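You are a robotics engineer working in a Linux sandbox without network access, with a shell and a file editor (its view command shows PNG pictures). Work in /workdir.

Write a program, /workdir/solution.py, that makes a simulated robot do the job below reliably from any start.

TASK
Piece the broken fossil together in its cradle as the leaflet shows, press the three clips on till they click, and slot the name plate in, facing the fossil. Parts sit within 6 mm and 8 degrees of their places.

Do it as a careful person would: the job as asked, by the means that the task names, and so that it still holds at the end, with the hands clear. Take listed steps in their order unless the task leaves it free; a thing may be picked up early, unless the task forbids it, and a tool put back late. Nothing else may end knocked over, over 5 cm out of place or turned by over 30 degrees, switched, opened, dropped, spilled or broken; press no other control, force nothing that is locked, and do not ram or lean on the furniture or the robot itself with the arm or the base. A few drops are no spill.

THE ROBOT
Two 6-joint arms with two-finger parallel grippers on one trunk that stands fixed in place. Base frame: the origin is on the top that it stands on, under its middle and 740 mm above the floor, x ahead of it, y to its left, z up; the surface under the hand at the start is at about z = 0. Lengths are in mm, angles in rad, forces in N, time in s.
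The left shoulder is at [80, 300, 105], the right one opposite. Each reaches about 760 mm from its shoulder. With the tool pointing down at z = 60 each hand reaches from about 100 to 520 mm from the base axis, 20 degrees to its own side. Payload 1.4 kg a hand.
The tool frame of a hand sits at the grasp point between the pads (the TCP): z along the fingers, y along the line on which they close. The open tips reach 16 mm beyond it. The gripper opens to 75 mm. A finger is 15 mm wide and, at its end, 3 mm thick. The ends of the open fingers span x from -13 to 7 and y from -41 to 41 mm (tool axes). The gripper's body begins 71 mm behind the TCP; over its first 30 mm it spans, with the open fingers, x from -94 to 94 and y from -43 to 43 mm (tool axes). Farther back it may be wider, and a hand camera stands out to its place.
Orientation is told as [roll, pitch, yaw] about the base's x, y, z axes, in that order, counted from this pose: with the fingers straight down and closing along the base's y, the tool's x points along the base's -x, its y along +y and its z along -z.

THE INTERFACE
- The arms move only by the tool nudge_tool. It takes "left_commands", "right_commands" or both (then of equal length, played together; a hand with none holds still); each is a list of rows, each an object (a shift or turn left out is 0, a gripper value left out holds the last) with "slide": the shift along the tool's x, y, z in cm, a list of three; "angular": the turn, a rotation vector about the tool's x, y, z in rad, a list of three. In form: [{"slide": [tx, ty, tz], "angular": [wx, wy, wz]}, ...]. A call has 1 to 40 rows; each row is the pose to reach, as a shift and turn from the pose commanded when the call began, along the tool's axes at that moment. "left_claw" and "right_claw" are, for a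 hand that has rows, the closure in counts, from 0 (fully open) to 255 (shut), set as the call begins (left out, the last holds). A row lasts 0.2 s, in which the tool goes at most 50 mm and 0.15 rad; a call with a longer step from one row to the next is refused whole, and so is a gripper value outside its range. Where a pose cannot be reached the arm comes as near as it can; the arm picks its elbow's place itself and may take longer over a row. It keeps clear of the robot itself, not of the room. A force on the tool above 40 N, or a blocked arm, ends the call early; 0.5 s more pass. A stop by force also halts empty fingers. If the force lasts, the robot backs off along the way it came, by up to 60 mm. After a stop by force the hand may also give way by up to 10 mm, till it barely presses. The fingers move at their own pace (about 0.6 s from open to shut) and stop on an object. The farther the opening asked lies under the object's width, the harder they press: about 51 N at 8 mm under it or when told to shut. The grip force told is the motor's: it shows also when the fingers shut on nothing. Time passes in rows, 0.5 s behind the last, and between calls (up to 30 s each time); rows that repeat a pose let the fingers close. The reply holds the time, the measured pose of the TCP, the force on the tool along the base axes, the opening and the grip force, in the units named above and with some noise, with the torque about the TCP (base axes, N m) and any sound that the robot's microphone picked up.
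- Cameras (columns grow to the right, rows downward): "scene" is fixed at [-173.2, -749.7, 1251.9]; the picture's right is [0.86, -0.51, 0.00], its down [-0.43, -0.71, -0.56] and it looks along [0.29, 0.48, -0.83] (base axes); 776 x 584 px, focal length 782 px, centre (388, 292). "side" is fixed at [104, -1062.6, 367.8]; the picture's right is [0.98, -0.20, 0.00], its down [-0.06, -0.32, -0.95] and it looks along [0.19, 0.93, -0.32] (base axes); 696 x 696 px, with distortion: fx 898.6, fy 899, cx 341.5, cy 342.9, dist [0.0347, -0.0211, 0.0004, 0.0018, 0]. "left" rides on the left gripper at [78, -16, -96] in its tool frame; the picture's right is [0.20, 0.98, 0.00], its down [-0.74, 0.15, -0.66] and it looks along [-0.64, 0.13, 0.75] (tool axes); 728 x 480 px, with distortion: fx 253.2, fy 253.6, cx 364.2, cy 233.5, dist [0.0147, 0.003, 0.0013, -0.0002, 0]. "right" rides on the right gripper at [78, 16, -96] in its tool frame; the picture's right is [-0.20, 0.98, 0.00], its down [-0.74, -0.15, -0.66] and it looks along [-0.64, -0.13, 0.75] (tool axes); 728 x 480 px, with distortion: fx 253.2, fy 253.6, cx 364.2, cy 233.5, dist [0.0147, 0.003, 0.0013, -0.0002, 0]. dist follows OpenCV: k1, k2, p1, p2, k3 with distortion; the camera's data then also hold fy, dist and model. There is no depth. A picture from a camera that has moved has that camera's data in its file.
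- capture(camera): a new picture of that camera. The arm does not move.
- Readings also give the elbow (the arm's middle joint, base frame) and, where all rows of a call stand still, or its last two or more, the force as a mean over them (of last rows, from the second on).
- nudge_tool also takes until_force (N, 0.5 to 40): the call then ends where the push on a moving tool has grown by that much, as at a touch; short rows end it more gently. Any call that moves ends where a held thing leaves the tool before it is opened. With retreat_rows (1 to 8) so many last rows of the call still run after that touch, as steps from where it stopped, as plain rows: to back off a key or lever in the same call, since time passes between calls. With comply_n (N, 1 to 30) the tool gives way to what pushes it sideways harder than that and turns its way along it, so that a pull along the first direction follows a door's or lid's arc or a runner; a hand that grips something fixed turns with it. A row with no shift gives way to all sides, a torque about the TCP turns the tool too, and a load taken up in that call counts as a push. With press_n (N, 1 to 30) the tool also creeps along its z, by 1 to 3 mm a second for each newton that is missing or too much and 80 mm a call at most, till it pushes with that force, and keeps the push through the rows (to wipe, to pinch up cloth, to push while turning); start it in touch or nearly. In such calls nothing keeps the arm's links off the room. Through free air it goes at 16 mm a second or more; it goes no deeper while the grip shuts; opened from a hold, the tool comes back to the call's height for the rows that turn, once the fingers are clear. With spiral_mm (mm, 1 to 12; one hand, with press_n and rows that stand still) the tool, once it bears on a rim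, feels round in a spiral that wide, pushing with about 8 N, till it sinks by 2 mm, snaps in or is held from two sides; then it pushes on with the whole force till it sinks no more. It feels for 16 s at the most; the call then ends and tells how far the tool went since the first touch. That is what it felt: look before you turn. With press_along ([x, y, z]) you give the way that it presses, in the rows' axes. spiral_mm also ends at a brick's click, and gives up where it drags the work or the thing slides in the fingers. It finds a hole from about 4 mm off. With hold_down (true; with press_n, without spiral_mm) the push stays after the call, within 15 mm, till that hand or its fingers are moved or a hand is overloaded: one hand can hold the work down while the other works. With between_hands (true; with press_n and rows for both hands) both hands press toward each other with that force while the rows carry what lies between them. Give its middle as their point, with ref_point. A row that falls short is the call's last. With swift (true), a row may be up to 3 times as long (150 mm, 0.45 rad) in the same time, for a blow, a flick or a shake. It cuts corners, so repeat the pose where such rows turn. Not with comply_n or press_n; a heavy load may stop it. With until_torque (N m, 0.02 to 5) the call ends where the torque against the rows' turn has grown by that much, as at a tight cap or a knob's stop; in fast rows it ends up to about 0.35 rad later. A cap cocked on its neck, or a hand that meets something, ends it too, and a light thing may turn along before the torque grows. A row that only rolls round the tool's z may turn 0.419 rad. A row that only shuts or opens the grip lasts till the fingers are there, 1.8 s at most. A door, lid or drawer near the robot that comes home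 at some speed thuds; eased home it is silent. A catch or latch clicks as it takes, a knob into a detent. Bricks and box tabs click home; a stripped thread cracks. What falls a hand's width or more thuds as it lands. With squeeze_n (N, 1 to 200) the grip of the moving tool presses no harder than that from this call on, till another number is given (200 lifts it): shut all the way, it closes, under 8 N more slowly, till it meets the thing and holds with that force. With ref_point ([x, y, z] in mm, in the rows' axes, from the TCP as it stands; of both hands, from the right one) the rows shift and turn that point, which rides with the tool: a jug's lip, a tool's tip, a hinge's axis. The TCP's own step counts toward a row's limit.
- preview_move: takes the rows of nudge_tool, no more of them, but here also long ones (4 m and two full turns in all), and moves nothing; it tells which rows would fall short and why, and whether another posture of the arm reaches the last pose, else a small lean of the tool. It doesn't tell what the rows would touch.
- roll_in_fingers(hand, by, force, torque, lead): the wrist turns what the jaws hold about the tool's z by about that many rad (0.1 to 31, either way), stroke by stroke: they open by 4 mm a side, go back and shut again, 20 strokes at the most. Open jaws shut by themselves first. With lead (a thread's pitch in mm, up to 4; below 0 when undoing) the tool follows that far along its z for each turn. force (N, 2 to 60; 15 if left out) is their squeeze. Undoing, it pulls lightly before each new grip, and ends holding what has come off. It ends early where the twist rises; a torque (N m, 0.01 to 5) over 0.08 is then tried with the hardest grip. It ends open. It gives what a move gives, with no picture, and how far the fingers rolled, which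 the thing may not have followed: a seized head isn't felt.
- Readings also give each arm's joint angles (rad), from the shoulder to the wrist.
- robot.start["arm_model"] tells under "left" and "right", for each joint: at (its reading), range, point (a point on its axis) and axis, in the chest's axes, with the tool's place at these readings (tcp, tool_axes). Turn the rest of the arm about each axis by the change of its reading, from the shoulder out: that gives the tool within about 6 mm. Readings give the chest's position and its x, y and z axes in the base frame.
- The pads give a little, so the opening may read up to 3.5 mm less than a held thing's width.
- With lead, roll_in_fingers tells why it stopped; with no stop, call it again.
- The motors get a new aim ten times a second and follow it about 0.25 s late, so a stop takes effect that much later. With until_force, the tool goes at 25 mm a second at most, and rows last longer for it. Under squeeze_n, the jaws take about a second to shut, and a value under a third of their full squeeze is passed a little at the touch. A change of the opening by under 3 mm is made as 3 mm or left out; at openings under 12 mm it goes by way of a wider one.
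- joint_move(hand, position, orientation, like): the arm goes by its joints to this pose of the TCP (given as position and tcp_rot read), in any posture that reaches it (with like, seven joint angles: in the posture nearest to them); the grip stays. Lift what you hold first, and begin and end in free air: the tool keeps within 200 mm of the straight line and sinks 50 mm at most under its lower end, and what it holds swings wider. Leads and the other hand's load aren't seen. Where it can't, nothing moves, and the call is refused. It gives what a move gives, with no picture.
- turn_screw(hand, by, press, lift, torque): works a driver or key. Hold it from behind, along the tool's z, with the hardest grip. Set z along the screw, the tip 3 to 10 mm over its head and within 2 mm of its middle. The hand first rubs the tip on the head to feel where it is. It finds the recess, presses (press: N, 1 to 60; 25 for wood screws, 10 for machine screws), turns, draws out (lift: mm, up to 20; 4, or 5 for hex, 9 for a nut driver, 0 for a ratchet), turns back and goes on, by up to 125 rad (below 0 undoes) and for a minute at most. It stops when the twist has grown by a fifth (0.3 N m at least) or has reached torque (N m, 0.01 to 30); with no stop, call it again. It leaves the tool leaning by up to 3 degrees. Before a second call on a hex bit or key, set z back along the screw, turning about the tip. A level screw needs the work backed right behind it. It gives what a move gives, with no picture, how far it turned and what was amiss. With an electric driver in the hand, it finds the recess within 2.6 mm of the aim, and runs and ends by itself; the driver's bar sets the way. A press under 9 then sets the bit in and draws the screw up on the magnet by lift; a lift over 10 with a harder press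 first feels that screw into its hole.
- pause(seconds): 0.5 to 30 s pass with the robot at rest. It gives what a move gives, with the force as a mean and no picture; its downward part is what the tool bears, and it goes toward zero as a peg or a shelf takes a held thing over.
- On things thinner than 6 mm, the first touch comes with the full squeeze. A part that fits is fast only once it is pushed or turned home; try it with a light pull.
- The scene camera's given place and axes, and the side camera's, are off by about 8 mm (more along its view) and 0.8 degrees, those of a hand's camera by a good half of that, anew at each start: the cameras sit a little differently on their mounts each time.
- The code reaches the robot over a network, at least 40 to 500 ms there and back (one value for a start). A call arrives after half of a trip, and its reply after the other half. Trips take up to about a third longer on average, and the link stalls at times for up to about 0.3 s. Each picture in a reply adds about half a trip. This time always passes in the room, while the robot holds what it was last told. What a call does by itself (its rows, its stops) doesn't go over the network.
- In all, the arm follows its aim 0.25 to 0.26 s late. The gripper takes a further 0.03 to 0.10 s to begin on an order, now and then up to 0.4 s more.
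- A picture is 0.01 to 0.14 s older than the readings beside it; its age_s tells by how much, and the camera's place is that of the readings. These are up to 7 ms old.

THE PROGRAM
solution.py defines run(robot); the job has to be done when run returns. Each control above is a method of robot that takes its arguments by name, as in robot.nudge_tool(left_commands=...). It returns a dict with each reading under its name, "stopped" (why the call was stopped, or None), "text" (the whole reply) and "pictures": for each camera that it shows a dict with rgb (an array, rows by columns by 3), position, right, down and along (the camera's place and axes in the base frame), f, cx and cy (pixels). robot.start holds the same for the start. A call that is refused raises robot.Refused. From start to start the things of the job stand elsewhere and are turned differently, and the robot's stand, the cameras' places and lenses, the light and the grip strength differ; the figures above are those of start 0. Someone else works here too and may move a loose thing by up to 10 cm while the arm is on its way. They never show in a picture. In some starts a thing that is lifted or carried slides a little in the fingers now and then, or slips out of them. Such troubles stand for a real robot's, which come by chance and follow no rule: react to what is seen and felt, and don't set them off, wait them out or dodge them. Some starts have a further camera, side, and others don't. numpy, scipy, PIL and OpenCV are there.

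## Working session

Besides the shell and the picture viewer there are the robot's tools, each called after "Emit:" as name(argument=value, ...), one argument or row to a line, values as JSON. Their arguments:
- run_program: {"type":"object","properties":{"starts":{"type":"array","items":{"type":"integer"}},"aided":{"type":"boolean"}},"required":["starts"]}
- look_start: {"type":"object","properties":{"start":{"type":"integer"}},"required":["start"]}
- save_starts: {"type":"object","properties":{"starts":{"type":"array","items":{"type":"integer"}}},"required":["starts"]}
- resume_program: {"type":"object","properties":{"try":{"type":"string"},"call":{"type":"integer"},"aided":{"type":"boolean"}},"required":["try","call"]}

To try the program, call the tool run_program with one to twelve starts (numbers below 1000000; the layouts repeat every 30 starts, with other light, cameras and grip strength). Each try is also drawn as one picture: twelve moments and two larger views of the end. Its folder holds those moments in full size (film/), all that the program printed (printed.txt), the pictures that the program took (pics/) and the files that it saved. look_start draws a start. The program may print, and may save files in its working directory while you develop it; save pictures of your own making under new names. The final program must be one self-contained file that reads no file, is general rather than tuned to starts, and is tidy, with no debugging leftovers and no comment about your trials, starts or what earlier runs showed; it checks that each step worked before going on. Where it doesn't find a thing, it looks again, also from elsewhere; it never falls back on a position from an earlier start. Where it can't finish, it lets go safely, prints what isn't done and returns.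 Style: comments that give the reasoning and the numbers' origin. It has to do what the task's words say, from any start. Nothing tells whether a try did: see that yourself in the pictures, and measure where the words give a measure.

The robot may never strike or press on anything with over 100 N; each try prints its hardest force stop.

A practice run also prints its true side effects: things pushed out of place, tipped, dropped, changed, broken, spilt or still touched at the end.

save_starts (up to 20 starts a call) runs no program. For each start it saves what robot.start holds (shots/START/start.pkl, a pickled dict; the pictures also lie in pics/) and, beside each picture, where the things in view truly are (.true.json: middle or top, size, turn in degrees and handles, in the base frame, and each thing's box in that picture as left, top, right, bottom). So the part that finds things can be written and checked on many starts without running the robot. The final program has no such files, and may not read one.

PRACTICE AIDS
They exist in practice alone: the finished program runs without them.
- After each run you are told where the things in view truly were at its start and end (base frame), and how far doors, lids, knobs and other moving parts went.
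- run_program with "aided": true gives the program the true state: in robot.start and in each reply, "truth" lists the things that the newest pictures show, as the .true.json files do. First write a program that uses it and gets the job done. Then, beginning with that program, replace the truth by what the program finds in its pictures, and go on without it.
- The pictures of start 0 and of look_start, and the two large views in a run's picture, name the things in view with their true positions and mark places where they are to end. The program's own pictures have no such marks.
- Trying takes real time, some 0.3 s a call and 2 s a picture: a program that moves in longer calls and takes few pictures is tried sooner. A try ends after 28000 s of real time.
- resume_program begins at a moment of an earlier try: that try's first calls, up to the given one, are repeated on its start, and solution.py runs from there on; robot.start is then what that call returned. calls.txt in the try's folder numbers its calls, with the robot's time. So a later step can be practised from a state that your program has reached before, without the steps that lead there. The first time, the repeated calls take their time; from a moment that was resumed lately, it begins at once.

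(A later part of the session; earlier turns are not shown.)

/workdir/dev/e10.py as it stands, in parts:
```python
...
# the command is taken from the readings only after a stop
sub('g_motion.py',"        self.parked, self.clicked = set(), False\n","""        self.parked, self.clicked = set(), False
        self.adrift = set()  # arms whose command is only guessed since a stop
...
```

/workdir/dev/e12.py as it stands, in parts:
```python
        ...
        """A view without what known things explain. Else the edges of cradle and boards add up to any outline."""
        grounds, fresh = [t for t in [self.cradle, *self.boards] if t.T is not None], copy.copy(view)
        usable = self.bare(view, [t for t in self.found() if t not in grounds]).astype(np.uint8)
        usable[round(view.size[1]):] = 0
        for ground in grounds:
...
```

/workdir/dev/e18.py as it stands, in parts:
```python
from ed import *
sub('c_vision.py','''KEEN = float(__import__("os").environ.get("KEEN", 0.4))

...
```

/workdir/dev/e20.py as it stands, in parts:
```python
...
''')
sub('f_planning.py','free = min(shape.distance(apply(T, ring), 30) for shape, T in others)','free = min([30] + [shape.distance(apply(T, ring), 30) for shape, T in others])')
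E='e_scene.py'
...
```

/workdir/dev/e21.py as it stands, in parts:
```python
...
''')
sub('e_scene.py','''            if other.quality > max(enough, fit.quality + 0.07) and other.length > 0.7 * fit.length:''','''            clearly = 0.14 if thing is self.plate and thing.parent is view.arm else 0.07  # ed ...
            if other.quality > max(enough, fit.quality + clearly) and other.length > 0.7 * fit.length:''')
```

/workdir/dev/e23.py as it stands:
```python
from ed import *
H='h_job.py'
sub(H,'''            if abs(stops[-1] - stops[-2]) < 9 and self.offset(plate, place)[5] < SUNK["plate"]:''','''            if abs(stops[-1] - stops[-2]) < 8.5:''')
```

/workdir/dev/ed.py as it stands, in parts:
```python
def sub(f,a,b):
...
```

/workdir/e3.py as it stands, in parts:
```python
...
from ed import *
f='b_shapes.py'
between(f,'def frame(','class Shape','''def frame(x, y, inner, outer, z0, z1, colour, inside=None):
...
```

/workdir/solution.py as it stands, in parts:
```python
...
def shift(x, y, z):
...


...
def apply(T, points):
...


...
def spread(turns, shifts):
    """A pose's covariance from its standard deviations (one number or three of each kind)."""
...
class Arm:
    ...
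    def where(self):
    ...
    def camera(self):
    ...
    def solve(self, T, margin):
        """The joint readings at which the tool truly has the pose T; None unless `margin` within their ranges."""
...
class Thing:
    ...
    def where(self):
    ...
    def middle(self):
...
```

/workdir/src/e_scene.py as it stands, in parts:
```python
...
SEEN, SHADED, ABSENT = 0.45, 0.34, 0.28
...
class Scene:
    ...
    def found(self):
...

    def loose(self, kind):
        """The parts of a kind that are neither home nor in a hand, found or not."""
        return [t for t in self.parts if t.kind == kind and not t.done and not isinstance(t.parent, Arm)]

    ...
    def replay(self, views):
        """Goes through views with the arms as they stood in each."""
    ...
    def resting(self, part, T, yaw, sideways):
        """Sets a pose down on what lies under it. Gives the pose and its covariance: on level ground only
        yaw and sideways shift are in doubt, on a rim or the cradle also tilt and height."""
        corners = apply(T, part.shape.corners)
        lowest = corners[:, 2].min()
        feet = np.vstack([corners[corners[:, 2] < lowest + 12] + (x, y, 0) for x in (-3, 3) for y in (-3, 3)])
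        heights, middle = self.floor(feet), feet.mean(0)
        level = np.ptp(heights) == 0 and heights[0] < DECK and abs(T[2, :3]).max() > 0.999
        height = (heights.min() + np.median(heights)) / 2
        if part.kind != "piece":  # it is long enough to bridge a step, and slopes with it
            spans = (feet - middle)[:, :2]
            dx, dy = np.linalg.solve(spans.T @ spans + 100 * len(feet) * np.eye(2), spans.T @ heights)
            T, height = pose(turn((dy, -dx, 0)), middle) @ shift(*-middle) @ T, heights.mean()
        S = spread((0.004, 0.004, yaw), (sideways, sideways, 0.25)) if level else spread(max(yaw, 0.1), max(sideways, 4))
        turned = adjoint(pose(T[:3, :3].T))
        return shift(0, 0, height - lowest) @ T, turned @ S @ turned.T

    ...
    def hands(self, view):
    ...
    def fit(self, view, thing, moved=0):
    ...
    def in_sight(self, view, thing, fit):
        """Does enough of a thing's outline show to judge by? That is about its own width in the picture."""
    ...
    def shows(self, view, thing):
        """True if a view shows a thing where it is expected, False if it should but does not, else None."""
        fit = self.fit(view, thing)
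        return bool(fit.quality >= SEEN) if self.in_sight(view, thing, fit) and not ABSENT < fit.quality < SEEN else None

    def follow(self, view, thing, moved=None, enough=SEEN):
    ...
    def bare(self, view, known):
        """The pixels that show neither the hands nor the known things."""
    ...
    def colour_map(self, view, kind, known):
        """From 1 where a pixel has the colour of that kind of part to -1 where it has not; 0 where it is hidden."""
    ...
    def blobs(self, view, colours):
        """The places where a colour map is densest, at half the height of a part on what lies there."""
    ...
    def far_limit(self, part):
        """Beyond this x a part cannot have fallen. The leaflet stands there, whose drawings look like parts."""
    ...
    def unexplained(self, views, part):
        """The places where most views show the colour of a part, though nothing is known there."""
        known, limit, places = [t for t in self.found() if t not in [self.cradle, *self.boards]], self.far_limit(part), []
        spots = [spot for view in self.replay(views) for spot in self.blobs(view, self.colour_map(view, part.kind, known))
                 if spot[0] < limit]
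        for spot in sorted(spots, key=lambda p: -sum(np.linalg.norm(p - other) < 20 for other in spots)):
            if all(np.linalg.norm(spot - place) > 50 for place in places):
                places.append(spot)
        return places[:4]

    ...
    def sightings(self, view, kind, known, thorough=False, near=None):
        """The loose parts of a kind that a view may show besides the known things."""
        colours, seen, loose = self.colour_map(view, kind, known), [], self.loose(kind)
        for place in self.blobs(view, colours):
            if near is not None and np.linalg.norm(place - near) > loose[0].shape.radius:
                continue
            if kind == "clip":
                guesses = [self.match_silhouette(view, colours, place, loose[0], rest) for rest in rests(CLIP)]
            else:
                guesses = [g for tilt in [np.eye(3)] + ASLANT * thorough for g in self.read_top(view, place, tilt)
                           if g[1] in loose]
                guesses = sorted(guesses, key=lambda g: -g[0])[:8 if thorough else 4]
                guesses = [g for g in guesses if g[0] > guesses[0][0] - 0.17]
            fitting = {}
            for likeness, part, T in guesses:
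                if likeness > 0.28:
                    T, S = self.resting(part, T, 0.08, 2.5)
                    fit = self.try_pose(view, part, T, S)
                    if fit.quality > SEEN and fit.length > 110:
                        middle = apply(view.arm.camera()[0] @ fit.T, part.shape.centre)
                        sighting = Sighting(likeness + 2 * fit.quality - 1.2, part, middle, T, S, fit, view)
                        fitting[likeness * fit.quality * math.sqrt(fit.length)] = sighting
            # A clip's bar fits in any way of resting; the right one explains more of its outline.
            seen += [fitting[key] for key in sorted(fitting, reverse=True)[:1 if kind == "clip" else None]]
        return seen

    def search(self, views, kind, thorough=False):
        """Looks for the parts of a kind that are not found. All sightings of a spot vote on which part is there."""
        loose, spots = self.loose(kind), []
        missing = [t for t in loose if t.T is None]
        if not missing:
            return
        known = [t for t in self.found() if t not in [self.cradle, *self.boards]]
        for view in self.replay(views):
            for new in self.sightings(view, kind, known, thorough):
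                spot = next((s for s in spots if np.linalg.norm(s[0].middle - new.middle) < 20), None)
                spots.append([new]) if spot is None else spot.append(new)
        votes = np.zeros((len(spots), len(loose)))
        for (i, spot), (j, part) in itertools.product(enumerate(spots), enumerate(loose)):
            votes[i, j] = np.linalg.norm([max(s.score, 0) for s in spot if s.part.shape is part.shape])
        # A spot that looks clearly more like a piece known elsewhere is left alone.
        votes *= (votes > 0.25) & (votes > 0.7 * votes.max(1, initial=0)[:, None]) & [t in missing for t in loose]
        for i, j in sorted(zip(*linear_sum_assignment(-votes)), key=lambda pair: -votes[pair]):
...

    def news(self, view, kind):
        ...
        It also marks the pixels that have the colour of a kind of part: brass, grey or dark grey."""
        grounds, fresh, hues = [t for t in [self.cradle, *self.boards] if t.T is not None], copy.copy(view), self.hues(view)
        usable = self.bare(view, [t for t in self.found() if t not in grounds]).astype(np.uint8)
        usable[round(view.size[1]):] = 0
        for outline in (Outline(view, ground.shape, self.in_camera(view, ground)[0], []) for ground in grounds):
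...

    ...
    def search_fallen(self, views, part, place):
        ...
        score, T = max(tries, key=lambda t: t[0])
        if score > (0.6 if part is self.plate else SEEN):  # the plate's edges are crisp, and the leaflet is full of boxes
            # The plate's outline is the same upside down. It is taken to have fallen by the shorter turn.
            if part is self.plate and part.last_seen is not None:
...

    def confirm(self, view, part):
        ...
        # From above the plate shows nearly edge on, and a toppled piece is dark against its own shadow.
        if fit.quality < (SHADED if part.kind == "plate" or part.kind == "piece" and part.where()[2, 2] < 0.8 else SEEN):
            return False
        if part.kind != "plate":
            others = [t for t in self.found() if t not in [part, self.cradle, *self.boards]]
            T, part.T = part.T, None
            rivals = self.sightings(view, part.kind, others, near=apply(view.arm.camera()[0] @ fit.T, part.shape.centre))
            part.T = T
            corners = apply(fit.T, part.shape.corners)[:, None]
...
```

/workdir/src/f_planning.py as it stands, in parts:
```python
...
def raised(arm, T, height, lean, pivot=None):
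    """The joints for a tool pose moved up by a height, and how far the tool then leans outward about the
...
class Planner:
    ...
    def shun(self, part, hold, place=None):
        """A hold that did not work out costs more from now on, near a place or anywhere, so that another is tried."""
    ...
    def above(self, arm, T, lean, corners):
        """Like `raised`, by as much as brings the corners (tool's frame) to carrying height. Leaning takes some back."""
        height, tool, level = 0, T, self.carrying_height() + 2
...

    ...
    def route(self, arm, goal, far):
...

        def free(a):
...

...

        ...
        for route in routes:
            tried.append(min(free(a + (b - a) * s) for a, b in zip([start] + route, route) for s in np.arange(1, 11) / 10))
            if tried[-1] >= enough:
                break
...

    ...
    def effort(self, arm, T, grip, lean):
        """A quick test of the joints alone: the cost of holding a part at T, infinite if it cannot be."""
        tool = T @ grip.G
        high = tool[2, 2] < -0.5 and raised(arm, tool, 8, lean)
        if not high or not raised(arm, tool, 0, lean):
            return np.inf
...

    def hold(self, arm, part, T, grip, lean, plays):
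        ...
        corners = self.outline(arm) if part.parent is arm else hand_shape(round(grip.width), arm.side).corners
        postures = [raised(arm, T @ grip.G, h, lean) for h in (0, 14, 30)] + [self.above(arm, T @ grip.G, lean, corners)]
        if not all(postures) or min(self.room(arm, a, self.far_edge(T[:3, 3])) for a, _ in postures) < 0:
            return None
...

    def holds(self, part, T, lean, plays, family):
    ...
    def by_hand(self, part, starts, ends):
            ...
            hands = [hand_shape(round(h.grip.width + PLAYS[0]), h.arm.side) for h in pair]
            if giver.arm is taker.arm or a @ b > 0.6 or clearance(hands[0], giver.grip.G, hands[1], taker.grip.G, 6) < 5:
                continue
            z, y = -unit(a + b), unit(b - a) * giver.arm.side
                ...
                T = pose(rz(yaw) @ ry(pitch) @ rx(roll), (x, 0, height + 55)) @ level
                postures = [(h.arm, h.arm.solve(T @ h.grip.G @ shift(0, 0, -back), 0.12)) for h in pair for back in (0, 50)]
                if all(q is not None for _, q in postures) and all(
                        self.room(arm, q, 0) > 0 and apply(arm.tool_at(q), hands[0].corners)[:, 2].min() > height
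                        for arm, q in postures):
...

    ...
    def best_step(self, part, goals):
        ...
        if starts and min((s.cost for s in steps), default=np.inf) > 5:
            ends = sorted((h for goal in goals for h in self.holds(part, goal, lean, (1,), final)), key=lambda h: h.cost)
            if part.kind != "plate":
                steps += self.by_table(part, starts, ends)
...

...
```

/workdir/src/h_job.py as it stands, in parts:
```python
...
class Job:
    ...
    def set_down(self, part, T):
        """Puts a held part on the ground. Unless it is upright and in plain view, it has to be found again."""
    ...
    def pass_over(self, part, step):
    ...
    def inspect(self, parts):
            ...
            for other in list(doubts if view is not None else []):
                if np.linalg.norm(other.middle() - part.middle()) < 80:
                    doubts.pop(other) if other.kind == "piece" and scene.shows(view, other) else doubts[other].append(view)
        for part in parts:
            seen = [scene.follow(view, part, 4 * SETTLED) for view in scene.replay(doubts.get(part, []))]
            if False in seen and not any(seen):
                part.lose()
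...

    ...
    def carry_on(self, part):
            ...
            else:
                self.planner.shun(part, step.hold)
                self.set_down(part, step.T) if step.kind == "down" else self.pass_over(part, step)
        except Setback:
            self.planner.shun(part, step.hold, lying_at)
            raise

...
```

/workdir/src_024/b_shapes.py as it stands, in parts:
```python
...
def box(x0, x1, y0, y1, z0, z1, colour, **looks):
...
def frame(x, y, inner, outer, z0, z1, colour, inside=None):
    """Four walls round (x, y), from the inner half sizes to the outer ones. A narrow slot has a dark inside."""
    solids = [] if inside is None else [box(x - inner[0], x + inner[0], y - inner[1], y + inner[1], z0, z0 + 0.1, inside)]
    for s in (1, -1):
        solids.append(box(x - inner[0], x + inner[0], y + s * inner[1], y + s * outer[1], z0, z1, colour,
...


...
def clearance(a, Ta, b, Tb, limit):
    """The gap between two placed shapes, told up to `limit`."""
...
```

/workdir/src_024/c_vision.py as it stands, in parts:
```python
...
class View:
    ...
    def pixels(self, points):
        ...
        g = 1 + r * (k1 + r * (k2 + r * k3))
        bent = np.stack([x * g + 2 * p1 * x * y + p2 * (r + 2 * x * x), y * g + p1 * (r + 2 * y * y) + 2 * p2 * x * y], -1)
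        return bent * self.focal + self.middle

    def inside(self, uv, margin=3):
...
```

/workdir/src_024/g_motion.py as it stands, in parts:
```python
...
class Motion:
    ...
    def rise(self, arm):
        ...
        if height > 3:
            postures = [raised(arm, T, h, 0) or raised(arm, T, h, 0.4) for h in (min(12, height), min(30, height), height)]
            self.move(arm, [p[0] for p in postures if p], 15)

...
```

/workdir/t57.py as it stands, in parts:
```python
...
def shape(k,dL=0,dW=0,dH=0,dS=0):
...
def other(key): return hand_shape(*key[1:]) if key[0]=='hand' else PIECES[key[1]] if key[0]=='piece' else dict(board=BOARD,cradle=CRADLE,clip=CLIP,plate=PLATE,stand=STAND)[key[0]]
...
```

```bash
cd /workdir && cat > dev/e24.py <<'EOF'
from ed import *
sub('b_shapes.py','''    solids = [] if inside is None else [box(x - inner[0], x + inner[0], y - inner[1], y + inner[1], z0, z0 + 0.1, inside)]
''','''    solids = [box(x - inner[0], x + inner[0], y - inner[1], y + inner[1], z0, z0 + 0.1, inside)] if inside else []
''')
sub('c_vision.py','''        bent = np.stack([x * g + 2 * p1 * x * y + p2 * (r + 2 * x * x), y * g + p1 * (r + 2 * y * y) + 2 * p2 * x * y], -1)
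''','''        bent = np.stack([x * g + 2 * p1 * x * y + p2 * (r + 2 * x * x),
                         y * g + 2 * p2 * x * y + p1 * (r + 2 * y * y)], -1)
''')
E='e_scene.py'
sub(E,'''        S = spread((0.004, 0.004, yaw), (sideways, sideways, 0.25)) if level else spread(max(yaw, 0.1), max(sideways, 4))
''','''        S = (spread((0.004, 0.004, yaw), (sideways, sideways, 0.25)) if level
             else spread(max(yaw, 0.1), max(sideways, 4)))
''')
sub(E,'''        return bool(fit.quality >= SEEN) if self.in_sight(view, thing, fit) and not ABSENT < fit.quality < SEEN else None
''','''        if not self.in_sight(view, thing, fit) or ABSENT < fit.quality < SEEN:
            return None
        return bool(fit.quality >= SEEN)
''')
sub(E,'''        known, limit, places = [t for t in self.found() if t not in [self.cradle, *self.boards]], self.far_limit(part), []
        spots = [spot for view in self.replay(views) for spot in self.blobs(view, self.colour_map(view, part.kind, known))
                 if spot[0] < limit]
''','''        known, limit, places = self.small_things(), self.far_limit(part), []
        spots = [spot for view in self.replay(views)
                 for spot in self.blobs(view, self.colour_map(view, part.kind, known)) if spot[0] < limit]
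''')
sub(E,'''        known = [t for t in self.found() if t not in [self.cradle, *self.boards]]
        for view in self.replay(views):
''','''        known = self.small_things()
        for view in self.replay(views):
''')
sub(E,'''        grounds, fresh, hues = [t for t in [self.cradle, *self.boards] if t.T is not None], copy.copy(view), self.hues(view)
        usable = self.bare(view, [t for t in self.found() if t not in grounds]).astype(np.uint8)
''','''        grounds, fresh = [t for t in [self.cradle, *self.boards] if t.T is not None], copy.copy(view)
        usable, hues = self.bare(view, self.small_things()).astype(np.uint8), self.hues(view)
''')
sub(E,'''            others = [t for t in self.found() if t not in [part, self.cradle, *self.boards]]
            T, part.T = part.T, None
            rivals = self.sightings(view, part.kind, others, near=apply(view.arm.camera()[0] @ fit.T, part.shape.centre))
''','''            middle = apply(view.arm.camera()[0] @ fit.T, part.shape.centre)
            T, part.T = part.T, None
            rivals = self.sightings(view, part.kind, self.small_things(), near=middle)
''')
sub(E,'''    def loose(self, kind):''','''    def small_things(self):
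        return [t for t in self.found() if t not in [self.cradle, *self.boards]]

    def loose(self, kind):''')
sub(E,'''        if score > (0.6 if part is self.plate else SEEN):  # the plate's edges are crisp, and the leaflet is full of boxes
''','''        # The plate's edges are crisp, and the leaflet is full of boxes like it, so it has to fit better.
        if score > (0.6 if part is self.plate else SEEN):
''')
sub(E,'''        if fit.quality < (SHADED if part.kind == "plate" or part.kind == "piece" and part.where()[2, 2] < 0.8 else SEEN):
''','''        faint = part.kind == "plate" or part.kind == "piece" and part.where()[2, 2] < 0.8
        if fit.quality < (SHADED if faint else SEEN):
''')
F='f_planning.py'
sub(F,'''"""Like `raised`, by as much as brings the corners (tool's frame) to carrying height. Leaning takes some back."""''',
 '''"""Like `raised`, till the corners (tool's frame) are at carrying height. Leaning takes some of it back."""''')
sub(F,'''            tried.append(min(free(a + (b - a) * s) for a, b in zip([start] + route, route) for s in np.arange(1, 11) / 10))
''','''            tried.append(min(free(a + (b - a) * k / 10) for a, b in zip([start] + route, route) for k in range(1, 11)))
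''')
sub(F,'''        postures = [raised(arm, T @ grip.G, h, lean) for h in (0, 14, 30)] + [self.above(arm, T @ grip.G, lean, corners)]
''','''        tool = T @ grip.G
        postures = [raised(arm, tool, h, lean) for h in (0, 14, 30)] + [self.above(arm, tool, lean, corners)]
''')
sub(F,'''            if giver.arm is taker.arm or a @ b > 0.6 or clearance(hands[0], giver.grip.G, hands[1], taker.grip.G, 6) < 5:
''','''            if (giver.arm is taker.arm or a @ b > 0.6
                    or clearance(hands[0], giver.grip.G, hands[1], taker.grip.G, 6) < 5):
''')
sub(F,'''                postures = [(h.arm, h.arm.solve(T @ h.grip.G @ shift(0, 0, -back), 0.12)) for h in pair for back in (0, 50)]
''','''                postures = [(h.arm, h.arm.solve(T @ h.grip.G @ shift(0, 0, -back), 0.12))
                            for h in pair for back in (0, 50)]
''')
sub(F,'''            ends = sorted((h for goal in goals for h in self.holds(part, goal, lean, (1,), final)), key=lambda h: h.cost)
''','''            ends = [h for goal in goals for h in self.holds(part, goal, lean, (1,), final)]
            ends.sort(key=lambda h: h.cost)
''')
sub('g_motion.py','''            postures = [raised(arm, T, h, 0) or raised(arm, T, h, 0.4) for h in (min(12, height), min(30, height), height)]
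''','''            postures = [raised(arm, T, h, 0) or raised(arm, T, h, 0.4) for h in np.minimum((12, 30, height), height)]
''')
H='h_job.py'
sub(H,'''                if np.linalg.norm(other.middle() - part.middle()) < 80:
                    doubts.pop(other) if other.kind == "piece" and scene.shows(view, other) else doubts[other].append(view)
''','''                if np.linalg.norm(other.middle() - part.middle()) < 80:
                    doubts[other].append(view)
                    if other.kind == "piece" and scene.shows(view, other):
                        del doubts[other]
''')
sub(H,'''            else:
                self.planner.shun(part, step.hold)
                self.set_down(part, step.T) if step.kind == "down" else self.pass_over(part, step)
''','''            else:
                self.planner.shun(part, step.hold)  # so that it is not taken the same way again
                if step.kind == "down":
                    self.set_down(part, step.T)
                else:
                    self.pass_over(part, step)
''')
sub(E,'''                spots.append([new]) if spot is None else spot.append(new)
''','''                if spot is None:
                    spots.append([new])
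                else:
                    spot.append(new)
''')
EOF
cd dev && python e24.py && cd .. && python dev/build.py && awk 'length>120{print FILENAME": "FNR": "length}' solution.py; python dev/build.py dev/trace.py dev/rec.py; cp -r src src_028
```

```text
2309 lines
2408 lines
```

Emit:
run_program(
  starts=[102,103,104,105,106,107,108,109,110,111,112,113],
  aided=true,
)

```text
start 102: the program ran to its end; ended at 834 s after 412 calls; force stops 0; side effects: none; picture: runs/028_start102/film.png
truly, at the start (base frame, mm): fossil cradle middle [269.0, 43.0, 18.0], turned 11.0 degrees; fossil piece middle [321.0, 227.0, 20.0], turned -80.0 degrees; fossil piece middle [236.0, -262.0, 20.0], turned -35.0 degrees; fossil piece middle [404.0, 328.0, 20.0], turned -57.0 degrees; fossil piece middle [217.0, 223.0, 20.0], turned 10.0 degrees; fossil piece middle [401.0, -285.0, 20.0], turned -70.0 degrees; fossil piece middle [218.0, 357.0, 20.0], turned -25.0 degrees; fossil piece middle [383.0, 257.0, 20.0], turned 84.0 degrees; fossil piece middle [301.0, -287.0, 20.0], turned 67.0 degrees; fossil piece middle [323.0, 330.0, 20.0], turned -106.0 degrees; name plate middle [417.0, -391.0, 32.0], turned -88.0 degrees; bridge clip middle [189.0, -383.0, 21.0], turned -88.0 degrees; bridge clip middle [316.0, -456.0, 21.0], turned -15.0 degrees; bridge clip middle [490.0, -383.0, 6.0], turned 10.0 degrees; shard board middle [321.0, 279.0, 6.0], turned -92.0 degrees; clip board middle [321.0, -344.0, 9.0], turned -88.0 degrees
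truly, at the end (base frame, mm): fossil cradle middle [269.0, 43.0, 18.0], turned 11.0 degrees; fossil piece middle [153.0, 12.0, 37.0], turned 10.0 degrees; fossil piece middle [182.0, 17.0, 37.0], turned 10.0 degrees; fossil piece middle [211.0, 23.0, 37.0], turned 11.0 degrees; fossil piece middle [244.0, 29.0, 37.0], turned 11.0 degrees; fossil piece middle [270.0, 35.0, 37.0], turned 11.0 degrees; fossil piece middle [304.0, 41.0, 37.0], turned 12.0 degrees; fossil piece middle [335.0, 48.0, 37.0], turned 11.0 degrees; fossil piece middle [362.0, 53.0, 37.0], turned 11.0 degrees; fossil piece middle [392.0, 59.0, 37.0], turned 11.0 degrees; name plate middle [258.0, 96.0, 49.0], turned 11.0 degrees; bridge clip middle [271.0, 35.0, 42.0], turned -169.0 degrees; bridge clip middle [362.0, 53.0, 42.0], turned -169.0 degrees; bridge clip middle [180.0, 17.0, 42.0], turned -169.0 degrees; clip board middle [321.0, -344.0, 9.0], turned -88.0 degrees; shard board middle [321.0, 279.0, 6.0], turned -92.0 degrees
308 Trying again: the fingers do not close on the clip 2.
311 Trying again: the clip 2 is not where it was.
412 The fossil is mounted.

start 103: the program ran to its end; ended at 773 s after 412 calls; force stops 0; side effects: none; picture: runs/028_start103/film.png
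truly, at the start (base frame, mm): fossil cradle middle [271.0, -159.0, 18.0], turned -1.0 degrees; fossil piece middle [323.0, 39.0, 20.0], turned -85.0 degrees; fossil piece middle [269.0, -403.0, 20.0], turned -17.0 degrees; fossil piece middle [415.0, 132.0, 20.0], turned -62.0 degrees; fossil piece middle [241.0, 49.0, 20.0], turned -105.0 degrees; fossil piece middle [427.0, -423.0, 20.0], turned -74.0 degrees; fossil piece middle [253.0, 150.0, 20.0], turned -135.0 degrees; fossil piece middle [391.0, 5.0, 21.0], turned -27.0 degrees; fossil piece middle [345.0, -420.0, 20.0], turned -68.0 degrees; fossil piece middle [345.0, 114.0, 20.0], turned 16.0 degrees; name plate middle [437.0, -530.0, 32.0], turned -92.0 degrees; bridge clip middle [259.0, -499.0, 15.0], turned 174.0 degrees; bridge clip middle [468.0, -602.0, 6.0], turned -72.0 degrees; bridge clip middle [308.0, -594.0, 16.0], turned 90.0 degrees; clip board middle [344.0, -477.0, 9.0], turned -92.0 degrees; shard board middle [329.0, 91.0, 6.0], turned -97.0 degrees
truly, at the end (base frame, mm): fossil cradle middle [271.0, -159.0, 18.0], turned -1.0 degrees; fossil piece middle [151.0, -163.0, 37.0], turned -1.0 degrees; fossil piece middle [179.0, -165.0, 37.0], turned -1.0 degrees; fossil piece middle [209.0, -166.0, 37.0], turned -1.0 degrees; fossil piece middle [244.0, -167.0, 37.0], turned -2.0 degrees; fossil piece middle [270.0, -168.0, 37.0], turned -1.0 degrees; fossil piece middle [305.0, -168.0, 37.0], turned -1.0 degrees; fossil piece middle [336.0, -169.0, 37.0], turned -1.0 degrees; fossil piece middle [364.0, -169.0, 37.0], turned -1.0 degrees; fossil piece middle [394.0, -170.0, 37.0], turned -1.0 degrees; name plate middle [272.0, -104.0, 49.0], turned -2.0 degrees; bridge clip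 middle [271.0, -167.0, 42.0], turned -1.0 degrees; bridge clip middle [178.0, -165.0, 42.0], turned 179.0 degrees; bridge clip middle [364.0, -169.0, 42.0], turned 178.0 degrees; clip board middle [343.0, -477.0, 9.0], turned -92.0 degrees; shard board middle [329.0, 91.0, 6.0], turned -97.0 degrees
166 Trying again: the piece 6 from the wide end slipped out.
412 The fossil is mounted.

start 104: the program ran to its end; ended at 995 s after 499 calls; force stops 0; side effects: none; picture: runs/028_start104/film.png
truly, at the start (base frame, mm): fossil cradle middle [323.0, -181.0, 18.0], turned -117.0 degrees; fossil piece middle [307.0, 66.0, 20.0], turned 70.0 degrees; fossil piece middle [336.0, -493.0, 20.0], turned 180.0 degrees; fossil piece middle [406.0, 189.0, 20.0], turned -10.0 degrees; fossil piece middle [238.0, 37.0, 20.0], turned 16.0 degrees; fossil piece middle [436.0, -449.0, 20.0], turned -144.0 degrees; fossil piece middle [224.0, 182.0, 20.0], turned -93.0 degrees; fossil piece middle [391.0, 78.0, 20.0], turned -120.0 degrees; fossil piece middle [342.0, -440.0, 20.0], turned -71.0 degrees; fossil piece middle [315.0, 189.0, 20.0], turned -49.0 degrees; name plate middle [428.0, -555.0, 32.0], turned -95.0 degrees; bridge clip middle [219.0, -548.0, 21.0], turned -149.0 degrees; bridge clip middle [278.0, -554.0, 16.0], turned 7.0 degrees; bridge clip middle [361.0, -578.0, 15.0], turned -93.0 degrees; clip board middle [338.0, -497.0, 9.0], turned -95.0 degrees; shard board middle [326.0, 119.0, 6.0], turned -90.0 degrees
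truly, at the end (base frame, mm): fossil cradle middle [323.0, -181.0, 18.0], turned -117.0 degrees; fossil piece middle [370.0, -72.0, 37.0], turned -117.0 degrees; fossil piece middle [357.0, -96.0, 37.0], turned -118.0 degrees; fossil piece middle [344.0, -123.0, 37.0], turned -117.0 degrees; fossil piece middle [329.0, -155.0, 39.0], turned -117.0 degrees; fossil piece middle [315.0, -177.0, 37.0], turned -117.0 degrees; fossil piece middle [301.0, -207.0, 37.0], turned -117.0 degrees; fossil piece middle [285.0, -235.0, 37.0], turned -117.0 degrees; fossil piece middle [274.0, -260.0, 37.0], turned -117.0 degrees; fossil piece middle [259.0, -287.0, 37.0], turned -117.0 degrees; name plate middle [372.0, -205.0, 49.0], turned -117.0 degrees; bridge clip middle [359.0, -94.0, 42.0], turned -117.0 degrees; bridge clip middle [316.0, -177.0, 42.0], turned 63.0 degrees; bridge clip middle [273.0, -260.0, 42.0], turned -118.0 degrees; clip board middle [338.0, -497.0, 9.0], turned -95.0 degrees; shard board middle [326.0, 119.0, 6.0], turned -90.0 degrees
43 Trying again: the piece 1 from the wide end slipped out.
210 Trying again: something is in the piece 6 from the wide end's way.
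288 Trying again: the piece 9 from the wide end slipped out.
473 Trying again: the cradle is not where it was.
499 The fossil is mounted.

start 105: the program ran to its end; ended at 977 s after 488 calls; force stops 0; side effects: none; picture: runs/028_start105/film.png
truly, at the start (base frame, mm): fossil cradle middle [274.0, -162.0, 18.0], turned -10.0 degrees; fossil piece middle [246.0, 178.0, 20.0], turned 173.0 degrees; fossil piece middle [239.0, -355.0, 20.0], turned 86.0 degrees; fossil piece middle [390.0, 226.0, 20.0], turned -153.0 degrees; fossil piece middle [239.0, 102.0, 20.0], turned -22.0 degrees; fossil piece middle [416.0, -319.0, 20.0], turned -150.0 degrees; fossil piece middle [218.0, 238.0, 20.0], turned -121.0 degrees; fossil piece middle [310.0, 258.0, 20.0], turned 88.0 degrees; fossil piece middle [334.0, -335.0, 20.0], turned -66.0 degrees; fossil piece middle [321.0, 161.0, 20.0], turned 16.0 degrees; name plate middle [430.0, -442.0, 32.0], turned -90.0 degrees; bridge clip middle [200.0, -417.0, 21.0], turned -116.0 degrees; bridge clip middle [297.0, -452.0, 15.0], turned 161.0 degrees; bridge clip middle [345.0, -488.0, 21.0], turned 157.0 degrees; shard board middle [306.0, 200.0, 6.0], turned -83.0 degrees; clip board middle [335.0, -392.0, 9.0], turned -90.0 degrees
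truly, at the end (base frame, mm): fossil cradle middle [274.0, -162.0, 18.0], turned -10.0 degrees; fossil piece middle [156.0, -150.0, 37.0], turned -10.0 degrees; fossil piece middle [183.0, -154.0, 37.0], turned -9.0 degrees; fossil piece middle [213.0, -160.0, 37.0], turned -10.0 degrees; fossil piece middle [246.0, -165.0, 37.0], turned -10.0 degrees; fossil piece middle [272.0, -170.0, 37.0], turned -10.0 degrees; fossil piece middle [305.0, -175.0, 37.0], turned -10.0 degrees; fossil piece middle [337.0, -181.0, 37.0], turned -11.0 degrees; fossil piece middle [364.0, -186.0, 37.0], turned -10.0 degrees; fossil piece middle [394.0, -191.0, 37.0], turned -10.0 degrees; name plate middle [283.0, -108.0, 49.0], turned -10.0 degrees; bridge clip middle [181.0, -154.0, 42.0], turned -10.0 degrees; bridge clip middle [273.0, -170.0, 42.0], turned 170.0 degrees; bridge clip middle [365.0, -186.0, 42.0], turned -10.0 degrees; clip board middle [335.0, -386.0, 9.0], turned -91.0 degrees; shard board middle [306.0, 200.0, 6.0], turned -83.0 degrees
252 Trying again: the piece 7 from the wide end is not where it was.
254 Trying again: the piece 7 from the wide end is not where it was.
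335 Trying again: the clip 1 is not where it was.
372 Trying again: the other hand does not see the clip 2.
378 Trying again: the other hand does not see the clip 2.
384 Trying again: the other hand does not see the clip 2.
488 The fossil is mounted.

start 106: the program ran to its end; ended at 726 s after 385 calls; force stops 0; side effects: none; picture: runs/028_start106/film.png
truly, at the start (base frame, mm): fossil cradle middle [301.0, 19.0, 18.0], turned 13.0 degrees; fossil piece middle [328.0, 207.0, 20.0], turned -79.0 degrees; fossil piece middle [263.0, -264.0, 20.0], turned 125.0 degrees; fossil piece middle [281.0, 269.0, 20.0], turned 114.0 degrees; fossil piece middle [263.0, 196.0, 20.0], turned 172.0 degrees; fossil piece middle [410.0, -301.0, 20.0], turned -77.0 degrees; fossil piece middle [234.0, 336.0, 20.0], turned -98.0 degrees; fossil piece middle [415.0, 180.0, 20.0], turned 87.0 degrees; fossil piece middle [326.0, -312.0, 20.0], turned -54.0 degrees; fossil piece middle [343.0, 280.0, 20.0], turned 41.0 degrees; name plate middle [415.0, -408.0, 32.0], turned -95.0 degrees; bridge clip middle [192.0, -400.0, 21.0], turned -158.0 degrees; bridge clip middle [284.0, -393.0, 25.0], turned 175.0 degrees; bridge clip middle [365.0, -400.0, 15.0], turned 20.0 degrees; shard board middle [328.0, 260.0, 6.0], turned -91.0 degrees; clip board middle [325.0, -350.0, 9.0], turned -95.0 degrees
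truly, at the end (base frame, mm): fossil cradle middle [301.0, 19.0, 18.0], turned 13.0 degrees; fossil piece middle [185.0, -17.0, 37.0], turned 13.0 degrees; fossil piece middle [214.0, -11.0, 37.0], turned 13.0 degrees; fossil piece middle [243.0, -4.0, 37.0], turned 14.0 degrees; fossil piece middle [277.0, 5.0, 37.0], turned 13.0 degrees; fossil piece middle [303.0, 11.0, 37.0], turned 13.0 degrees; fossil piece middle [336.0, 19.0, 37.0], turned 14.0 degrees; fossil piece middle [367.0, 26.0, 37.0], turned 13.0 degrees; fossil piece middle [393.0, 33.0, 37.0], turned 13.0 degrees; fossil piece middle [423.0, 40.0, 37.0], turned 13.0 degrees; name plate middle [288.0, 72.0, 49.0], turned 13.0 degrees; bridge clip middle [303.0, 11.0, 42.0], turned 13.0 degrees; bridge clip middle [393.0, 33.0, 42.0], turned 13.0 degrees; bridge clip middle [213.0, -11.0, 42.0], turned -167.0 degrees; clip board middle [325.0, -350.0, 9.0], turned -95.0 degrees; shard board middle [328.0, 260.0, 6.0], turned -91.0 degrees
385 The fossil is mounted.

start 107: the program ran to its end; ended at 760 s after 408 calls; force stops 0; side effects: none; picture: runs/028_start107/film.png
truly, at the start (base frame, mm): fossil cradle middle [258.0, -39.0, 18.0], turned -43.0 degrees; fossil piece middle [321.0, 222.0, 20.0], turned -83.0 degrees; fossil piece middle [265.0, -246.0, 20.0], turned 10.0 degrees; fossil piece middle [394.0, 318.0, 20.0], turned -69.0 degrees; fossil piece middle [236.0, 243.0, 20.0], turned -133.0 degrees; fossil piece middle [408.0, -278.0, 20.0], turned -76.0 degrees; fossil piece middle [226.0, 354.0, 20.0], turned 180.0 degrees; fossil piece middle [402.0, 198.0, 20.0], turned -116.0 degrees; fossil piece middle [326.0, -272.0, 20.0], turned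 -70.0 degrees; fossil piece middle [314.0, 303.0, 20.0], turned 71.0 degrees; name plate middle [414.0, -386.0, 32.0], turned -94.0 degrees; bridge clip middle [189.0, -338.0, 21.0], turned 119.0 degrees; bridge clip middle [283.0, -372.0, 25.0], turned 176.0 degrees; bridge clip middle [342.0, -438.0, 21.0], turned -110.0 degrees; shard board middle [324.0, 275.0, 6.0], turned -95.0 degrees; clip board middle [323.0, -329.0, 9.0], turned -94.0 degrees
truly, at the end (base frame, mm): fossil cradle middle [258.0, -39.0, 18.0], turned -43.0 degrees; fossil piece middle [165.0, 36.0, 37.0], turned -43.0 degrees; fossil piece middle [185.0, 17.0, 37.0], turned -43.0 degrees; fossil piece middle [207.0, -4.0, 37.0], turned -43.0 degrees; fossil piece middle [233.0, -26.0, 37.0], turned -43.0 degrees; fossil piece middle [252.0, -44.0, 37.0], turned -43.0 degrees; fossil piece middle [277.0, -67.0, 37.0], turned -43.0 degrees; fossil piece middle [300.0, -89.0, 37.0], turned -43.0 degrees; fossil piece middle [321.0, -107.0, 37.0], turned -43.0 degrees; fossil piece middle [344.0, -129.0, 37.0], turned -43.0 degrees; name plate middle [296.0, 2.0, 49.0], turned -43.0 degrees; bridge clip middle [253.0, -45.0, 42.0], turned -43.0 degrees; bridge clip middle [321.0, -108.0, 42.0], turned -43.0 degrees; bridge clip middle [185.0, 18.0, 42.0], turned -43.0 degrees; clip board middle [323.0, -329.0, 9.0], turned -94.0 degrees; shard board middle [324.0, 275.0, 6.0], turned -95.0 degrees
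408 The fossil is mounted.

start 108: the program ran to its end; ended at 854 s after 438 calls; force stops 0; side effects: none; picture: runs/028_start108/film.png
truly, at the start (base frame, mm): fossil cradle middle [313.0, -67.0, 18.0], turned -174.0 degrees; fossil piece middle [309.0, 120.0, 20.0], turned -81.0 degrees; fossil piece middle [513.0, -558.0, 11.0], turned 23.0 degrees; fossil piece middle [395.0, 220.0, 20.0], turned -58.0 degrees; fossil piece middle [242.0, 149.0, 20.0], turned 147.0 degrees; fossil piece middle [381.0, -380.0, 20.0], turned -69.0 degrees; fossil piece middle [221.0, 213.0, 20.0], turned -36.0 degrees; fossil piece middle [390.0, 118.0, 20.0], turned -87.0 degrees; fossil piece middle [299.0, -384.0, 20.0], turned -63.0 degrees; fossil piece middle [314.0, 224.0, 20.0], turned -107.0 degrees; name plate middle [400.0, -486.0, 32.0], turned -87.0 degrees; bridge clip middle [198.0, -441.0, 15.0], turned 179.0 degrees; bridge clip middle [216.0, -385.0, 15.0], turned -7.0 degrees; bridge clip middle [339.0, -554.0, 21.0], turned -39.0 degrees; clip board middle [303.0, -441.0, 9.0], turned -87.0 degrees; shard board middle [311.0, 173.0, 6.0], turned -93.0 degrees
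truly, at the end (base frame, mm): fossil cradle middle [313.0, -67.0, 18.0], turned -174.0 degrees; fossil piece middle [431.0, -47.0, 37.0], turned -174.0 degrees; fossil piece middle [404.0, -49.0, 37.0], turned -174.0 degrees; fossil piece middle [373.0, -53.0, 37.0], turned -174.0 degrees; fossil piece middle [338.0, -57.0, 37.0], turned -174.0 degrees; fossil piece middle [312.0, -59.0, 37.0], turned -174.0 degrees; fossil piece middle [279.0, -63.0, 37.0], turned -174.0 degrees; fossil piece middle [247.0, -66.0, 37.0], turned -175.0 degrees; fossil piece middle [220.0, -68.0, 37.0], turned -174.0 degrees; fossil piece middle [189.0, -72.0, 37.0], turned -174.0 degrees; name plate middle [319.0, -122.0, 49.0], turned -174.0 degrees; bridge clip middle [404.0, -49.0, 42.0], turned 6.0 degrees; bridge clip middle [312.0, -59.0, 42.0], turned -174.0 degrees; bridge clip middle [219.0, -69.0, 42.0], turned 6.0 degrees; clip board middle [303.0, -441.0, 9.0], turned -87.0 degrees; shard board middle [311.0, 173.0, 6.0], turned -93.0 degrees
331 Trying again: the clip 2 is not where it was.
438 The fossil is mounted.

start 109: the program ran to its end; ended at 840 s after 426 calls; force stops 0; side effects: none; picture: runs/028_start109/film.png
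truly, at the start (base frame, mm): fossil cradle middle [285.0, -98.0, 18.0], turned -13.0 degrees; fossil piece middle [339.0, 111.0, 20.0], turned -76.0 degrees; fossil piece middle [230.0, -420.0, 20.0], turned 135.0 degrees; fossil piece middle [401.0, 238.0, 20.0], turned 66.0 degrees; fossil piece middle [236.0, 82.0, 20.0], turned -125.0 degrees; fossil piece middle [412.0, -406.0, 20.0], turned -120.0 degrees; fossil piece middle [253.0, 210.0, 20.0], turned -126.0 degrees; fossil piece middle [420.0, 115.0, 20.0], turned -82.0 degrees; fossil piece middle [300.0, -471.0, 20.0], turned 161.0 degrees; fossil piece middle [335.0, 214.0, 20.0], turned -102.0 degrees; name plate middle [425.0, -485.0, 32.0], turned -90.0 degrees; bridge clip middle [208.0, -496.0, 21.0], turned -137.0 degrees; bridge clip middle [363.0, -504.0, 15.0], turned -103.0 degrees; bridge clip middle [195.0, -300.0, 6.0], turned 93.0 degrees; clip board middle [330.0, -435.0, 9.0], turned -90.0 degrees; shard board middle [337.0, 163.0, 6.0], turned -88.0 degrees
truly, at the end (base frame, mm): fossil cradle middle [285.0, -98.0, 18.0], turned -13.0 degrees; fossil piece middle [165.0, -78.0, 37.0], turned -13.0 degrees; fossil piece middle [193.0, -85.0, 37.0], turned -13.0 degrees; fossil piece middle [223.0, -92.0, 37.0], turned -13.0 degrees; fossil piece middle [256.0, -100.0, 37.0], turned -13.0 degrees; fossil piece middle [283.0, -107.0, 37.0], turned -13.0 degrees; fossil piece middle [316.0, -114.0, 37.0], turned -13.0 degrees; fossil piece middle [346.0, -122.0, 37.0], turned -13.0 degrees; fossil piece middle [373.0, -127.0, 37.0], turned -13.0 degrees; fossil piece middle [404.0, -134.0, 37.0], turned -13.0 degrees; name plate middle [297.0, -45.0, 49.0], turned -13.0 degrees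; bridge clip middle [283.0, -106.0, 42.0], turned -13.0 degrees; bridge clip middle [374.0, -127.0, 42.0], turned 167.0 degrees; bridge clip middle [192.0, -85.0, 42.0], turned 167.0 degrees; clip board middle [330.0, -435.0, 9.0], turned -90.0 degrees; shard board middle [337.0, 163.0, 6.0], turned -88.0 degrees
426 The fossil is mounted.

start 110: the program ran to its end; ended at 795 s after 433 calls; force stops 0; side effects: none; picture: runs/028_start110/film.png
truly, at the start (base frame, mm): fossil cradle middle [294.0, -103.0, 18.0], turned -154.0 degrees; fossil piece middle [317.0, 119.0, 20.0], turned 83.0 degrees; fossil piece middle [233.0, -382.0, 20.0], turned 32.0 degrees; fossil piece middle [433.0, 193.0, 20.0], turned 9.0 degrees; fossil piece middle [243.0, 125.0, 20.0], turned -10.0 degrees; fossil piece middle [411.0, -378.0, 20.0], turned -72.0 degrees; fossil piece middle [278.0, 209.0, 20.0], turned -100.0 degrees; fossil piece middle [410.0, 109.0, 20.0], turned -84.0 degrees; fossil piece middle [292.0, -373.0, 20.0], turned 10.0 degrees; fossil piece middle [358.0, 201.0, 20.0], turned 150.0 degrees; name plate middle [425.0, -485.0, 32.0], turned -90.0 degrees; bridge clip middle [204.0, -511.0, 21.0], turned 85.0 degrees; bridge clip middle [288.0, -462.0, 15.0], turned 173.0 degrees; bridge clip middle [357.0, -473.0, 15.0], turned 88.0 degrees; clip board middle [330.0, -435.0, 9.0], turned -90.0 degrees; shard board middle [328.0, 159.0, 6.0], turned -90.0 degrees
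truly, at the end (base frame, mm): fossil cradle middle [294.0, -103.0, 18.0], turned -154.0 degrees; fossil piece middle [398.0, -45.0, 37.0], turned -154.0 degrees; fossil piece middle [373.0, -57.0, 37.0], turned -155.0 degrees; fossil piece middle [345.0, -70.0, 37.0], turned -155.0 degrees; fossil piece middle [315.0, -85.0, 37.0], turned -154.0 degrees; fossil piece middle [291.0, -96.0, 37.0], turned -155.0 degrees; fossil piece middle [261.0, -111.0, 37.0], turned -154.0 degrees; fossil piece middle [233.0, -125.0, 37.0], turned -154.0 degrees; fossil piece middle [207.0, -136.0, 37.0], turned -154.0 degrees; fossil piece middle [179.0, -150.0, 37.0], turned -154.0 degrees; name plate middle [319.0, -153.0, 49.0], turned -154.0 degrees; bridge clip middle [207.0, -136.0, 42.0], turned -154.0 degrees; bridge clip middle [291.0, -96.0, 42.0], turned 26.0 degrees; bridge clip middle [375.0, -55.0, 42.0], turned 26.0 degrees; clip board middle [330.0, -435.0, 9.0], turned -90.0 degrees; shard board middle [328.0, 159.0, 6.0], turned -90.0 degrees
220 Trying again: the piece 7 from the wide end is not under the fingers.
223 Trying again: the piece 7 from the wide end is not where it was.
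433 The fossil is mounted.

start 111: the program ran to its end; ended at 1168 s after 538 calls; force stops 0; side effects: none; picture: runs/028_start111/film.png
truly, at the start (base frame, mm): fossil cradle middle [291.0, -224.0, 18.0], turned -177.0 degrees; fossil piece middle [325.0, 115.0, 20.0], turned -85.0 degrees; fossil piece middle [261.0, -376.0, 20.0], turned -110.0 degrees; fossil piece middle [400.0, 223.0, 20.0], turned 173.0 degrees; fossil piece middle [243.0, 125.0, 20.0], turned -105.0 degrees; fossil piece middle [435.0, -353.0, 21.0], turned -105.0 degrees; fossil piece middle [244.0, 241.0, 20.0], turned -53.0 degrees; fossil piece middle [404.0, 81.0, 20.0], turned 18.0 degrees; fossil piece middle [316.0, -361.0, 20.0], turned -90.0 degrees; fossil piece middle [337.0, 218.0, 20.0], turned -111.0 degrees; name plate middle [438.0, -482.0, 32.0], turned -90.0 degrees; bridge clip middle [264.0, -464.0, 15.0], turned 124.0 degrees; bridge clip middle [339.0, -537.0, 21.0], turned -24.0 degrees; bridge clip middle [405.0, -481.0, 15.0], turned 155.0 degrees; shard board middle [331.0, 167.0, 6.0], turned -97.0 degrees; clip board middle [343.0, -432.0, 9.0], turned -90.0 degrees
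truly, at the end (base frame, mm): fossil cradle middle [291.0, -224.0, 18.0], turned -177.0 degrees; fossil piece middle [412.0, -209.0, 37.0], turned -177.0 degrees; fossil piece middle [383.0, -210.0, 37.0], turned -177.0 degrees; fossil piece middle [351.0, -213.0, 37.0], turned -177.0 degrees; fossil piece middle [317.0, -215.0, 37.0], turned -177.0 degrees; fossil piece middle [291.0, -215.0, 37.0], turned -177.0 degrees; fossil piece middle [257.0, -218.0, 37.0], turned -177.0 degrees; fossil piece middle [225.0, -218.0, 37.0], turned -177.0 degrees; fossil piece middle [198.0, -222.0, 37.0], turned -177.0 degrees; fossil piece middle [167.0, -223.0, 37.0], turned -177.0 degrees; name plate middle [294.0, -279.0, 49.0], turned -177.0 degrees; bridge clip middle [291.0, -216.0, 42.0], turned 3.0 degrees; bridge clip middle [198.0, -221.0, 42.0], turned -177.0 degrees; bridge clip middle [384.0, -211.0, 42.0], turned 3.0 degrees; clip board middle [343.0, -432.0, 9.0], turned -90.0 degrees; shard board middle [331.0, 167.0, 6.0], turned -97.0 degrees
538 The fossil is mounted.

start 112: the program ran to its end; ended at 792 s after 439 calls; force stops 0; side effects: none; picture: runs/028_start112/film.png
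truly, at the start (base frame, mm): fossil cradle middle [315.0, 30.0, 18.0], turned 179.0 degrees; fossil piece middle [411.0, 379.0, 11.0], turned 33.0 degrees; fossil piece middle [233.0, -280.0, 20.0], turned -102.0 degrees; fossil piece middle [263.0, 289.0, 20.0], turned 128.0 degrees; fossil piece middle [318.0, 171.0, 20.0], turned 120.0 degrees; fossil piece middle [361.0, -280.0, 20.0], turned -126.0 degrees; fossil piece middle [208.0, 377.0, 11.0], turned -1.0 degrees; fossil piece middle [441.0, 209.0, 20.0], turned 74.0 degrees; fossil piece middle [296.0, -286.0, 20.0], turned -3.0 degrees; fossil piece middle [420.0, 285.0, 20.0], turned 27.0 degrees; name plate middle [423.0, -360.0, 32.0], turned -82.0 degrees; bridge clip middle [347.0, -369.0, 15.0], turned 172.0 degrees; bridge clip middle [300.0, -379.0, 15.0], turned -5.0 degrees; bridge clip middle [458.0, -362.0, 21.0], turned 172.0 degrees; shard board middle [346.0, 230.0, 6.0], turned -90.0 degrees; clip board middle [322.0, -324.0, 9.0], turned -82.0 degrees
truly, at the end (base frame, mm): fossil cradle middle [315.0, 30.0, 18.0], turned 179.0 degrees; fossil piece middle [433.0, 35.0, 37.0], turned 179.0 degrees; fossil piece middle [406.0, 37.0, 37.0], turned 179.0 degrees; fossil piece middle [375.0, 36.0, 37.0], turned 180.0 degrees; fossil piece middle [342.0, 37.0, 37.0], turned 179.0 degrees; fossil piece middle [316.0, 39.0, 37.0], turned 179.0 degrees; fossil piece middle [280.0, 38.0, 37.0], turned 179.0 degrees; fossil piece middle [249.0, 40.0, 37.0], turned 179.0 degrees; fossil piece middle [222.0, 39.0, 37.0], turned 179.0 degrees; fossil piece middle [191.0, 40.0, 37.0], turned 179.0 degrees; name plate middle [315.0, -25.0, 49.0], turned 180.0 degrees; bridge clip middle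 [315.0, 38.0, 42.0], turned -1.0 degrees; bridge clip middle [222.0, 39.0, 42.0], turned 179.0 degrees; bridge clip middle [408.0, 37.0, 42.0], turned -1.0 degrees; clip board middle [322.0, -324.0, 9.0], turned -82.0 degrees; shard board middle [346.0, 230.0, 6.0], turned -90.0 degrees
439 The fossil is mounted.

start 113: the program ran to its end; ended at 1142 s after 531 calls; force stops 0; side effects: none; picture: runs/028_start113/film.png
truly, at the start (base frame, mm): fossil cradle middle [279.0, -108.0, 18.0], turned 29.0 degrees; fossil piece middle [296.0, 146.0, 20.0], turned -169.0 degrees; fossil piece middle [243.0, -400.0, 20.0], turned 133.0 degrees; fossil piece middle [395.0, 228.0, 20.0], turned 50.0 degrees; fossil piece middle [227.0, 128.0, 20.0], turned 61.0 degrees; fossil piece middle [429.0, -361.0, 20.0], turned 71.0 degrees; fossil piece middle [218.0, 205.0, 20.0], turned -125.0 degrees; fossil piece middle [404.0, 136.0, 20.0], turned -168.0 degrees; fossil piece middle [371.0, -467.0, 20.0], turned 100.0 degrees; fossil piece middle [300.0, 211.0, 20.0], turned -101.0 degrees; name plate middle [425.0, -485.0, 32.0], turned -90.0 degrees; bridge clip middle [182.0, -420.0, 6.0], turned 0.0 degrees; bridge clip middle [293.0, -481.0, 25.0], turned 180.0 degrees; bridge clip middle [169.0, -588.0, 6.0], turned 49.0 degrees; clip board middle [330.0, -435.0, 9.0], turned -90.0 degrees; shard board middle [303.0, 160.0, 6.0], turned -87.0 degrees
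truly, at the end (base frame, mm): fossil cradle middle [279.0, -108.0, 18.0], turned 29.0 degrees; fossil piece middle [178.0, -173.0, 37.0], turned 29.0 degrees; fossil piece middle [203.0, -160.0, 37.0], turned 29.0 degrees; fossil piece middle [229.0, -146.0, 37.0], turned 29.0 degrees; fossil piece middle [258.0, -128.0, 37.0], turned 29.0 degrees; fossil piece middle [282.0, -115.0, 37.0], turned 29.0 degrees; fossil piece middle [313.0, -98.0, 37.0], turned 29.0 degrees; fossil piece middle [341.0, -84.0, 37.0], turned 29.0 degrees; fossil piece middle [364.0, -69.0, 37.0], turned 29.0 degrees; fossil piece middle [391.0, -55.0, 37.0], turned 29.0 degrees; name plate middle [252.0, -61.0, 49.0], turned 29.0 degrees; bridge clip middle [202.0, -160.0, 42.0], turned -151.0 degrees; bridge clip middle [283.0, -115.0, 42.0], turned 29.0 degrees; bridge clip middle [364.0, -70.0, 42.0], turned 29.0 degrees; clip board middle [331.0, -435.0, 9.0], turned -90.0 degrees; shard board middle [303.0, 160.0, 6.0], turned -87.0 degrees
531 The fossil is mounted.
```

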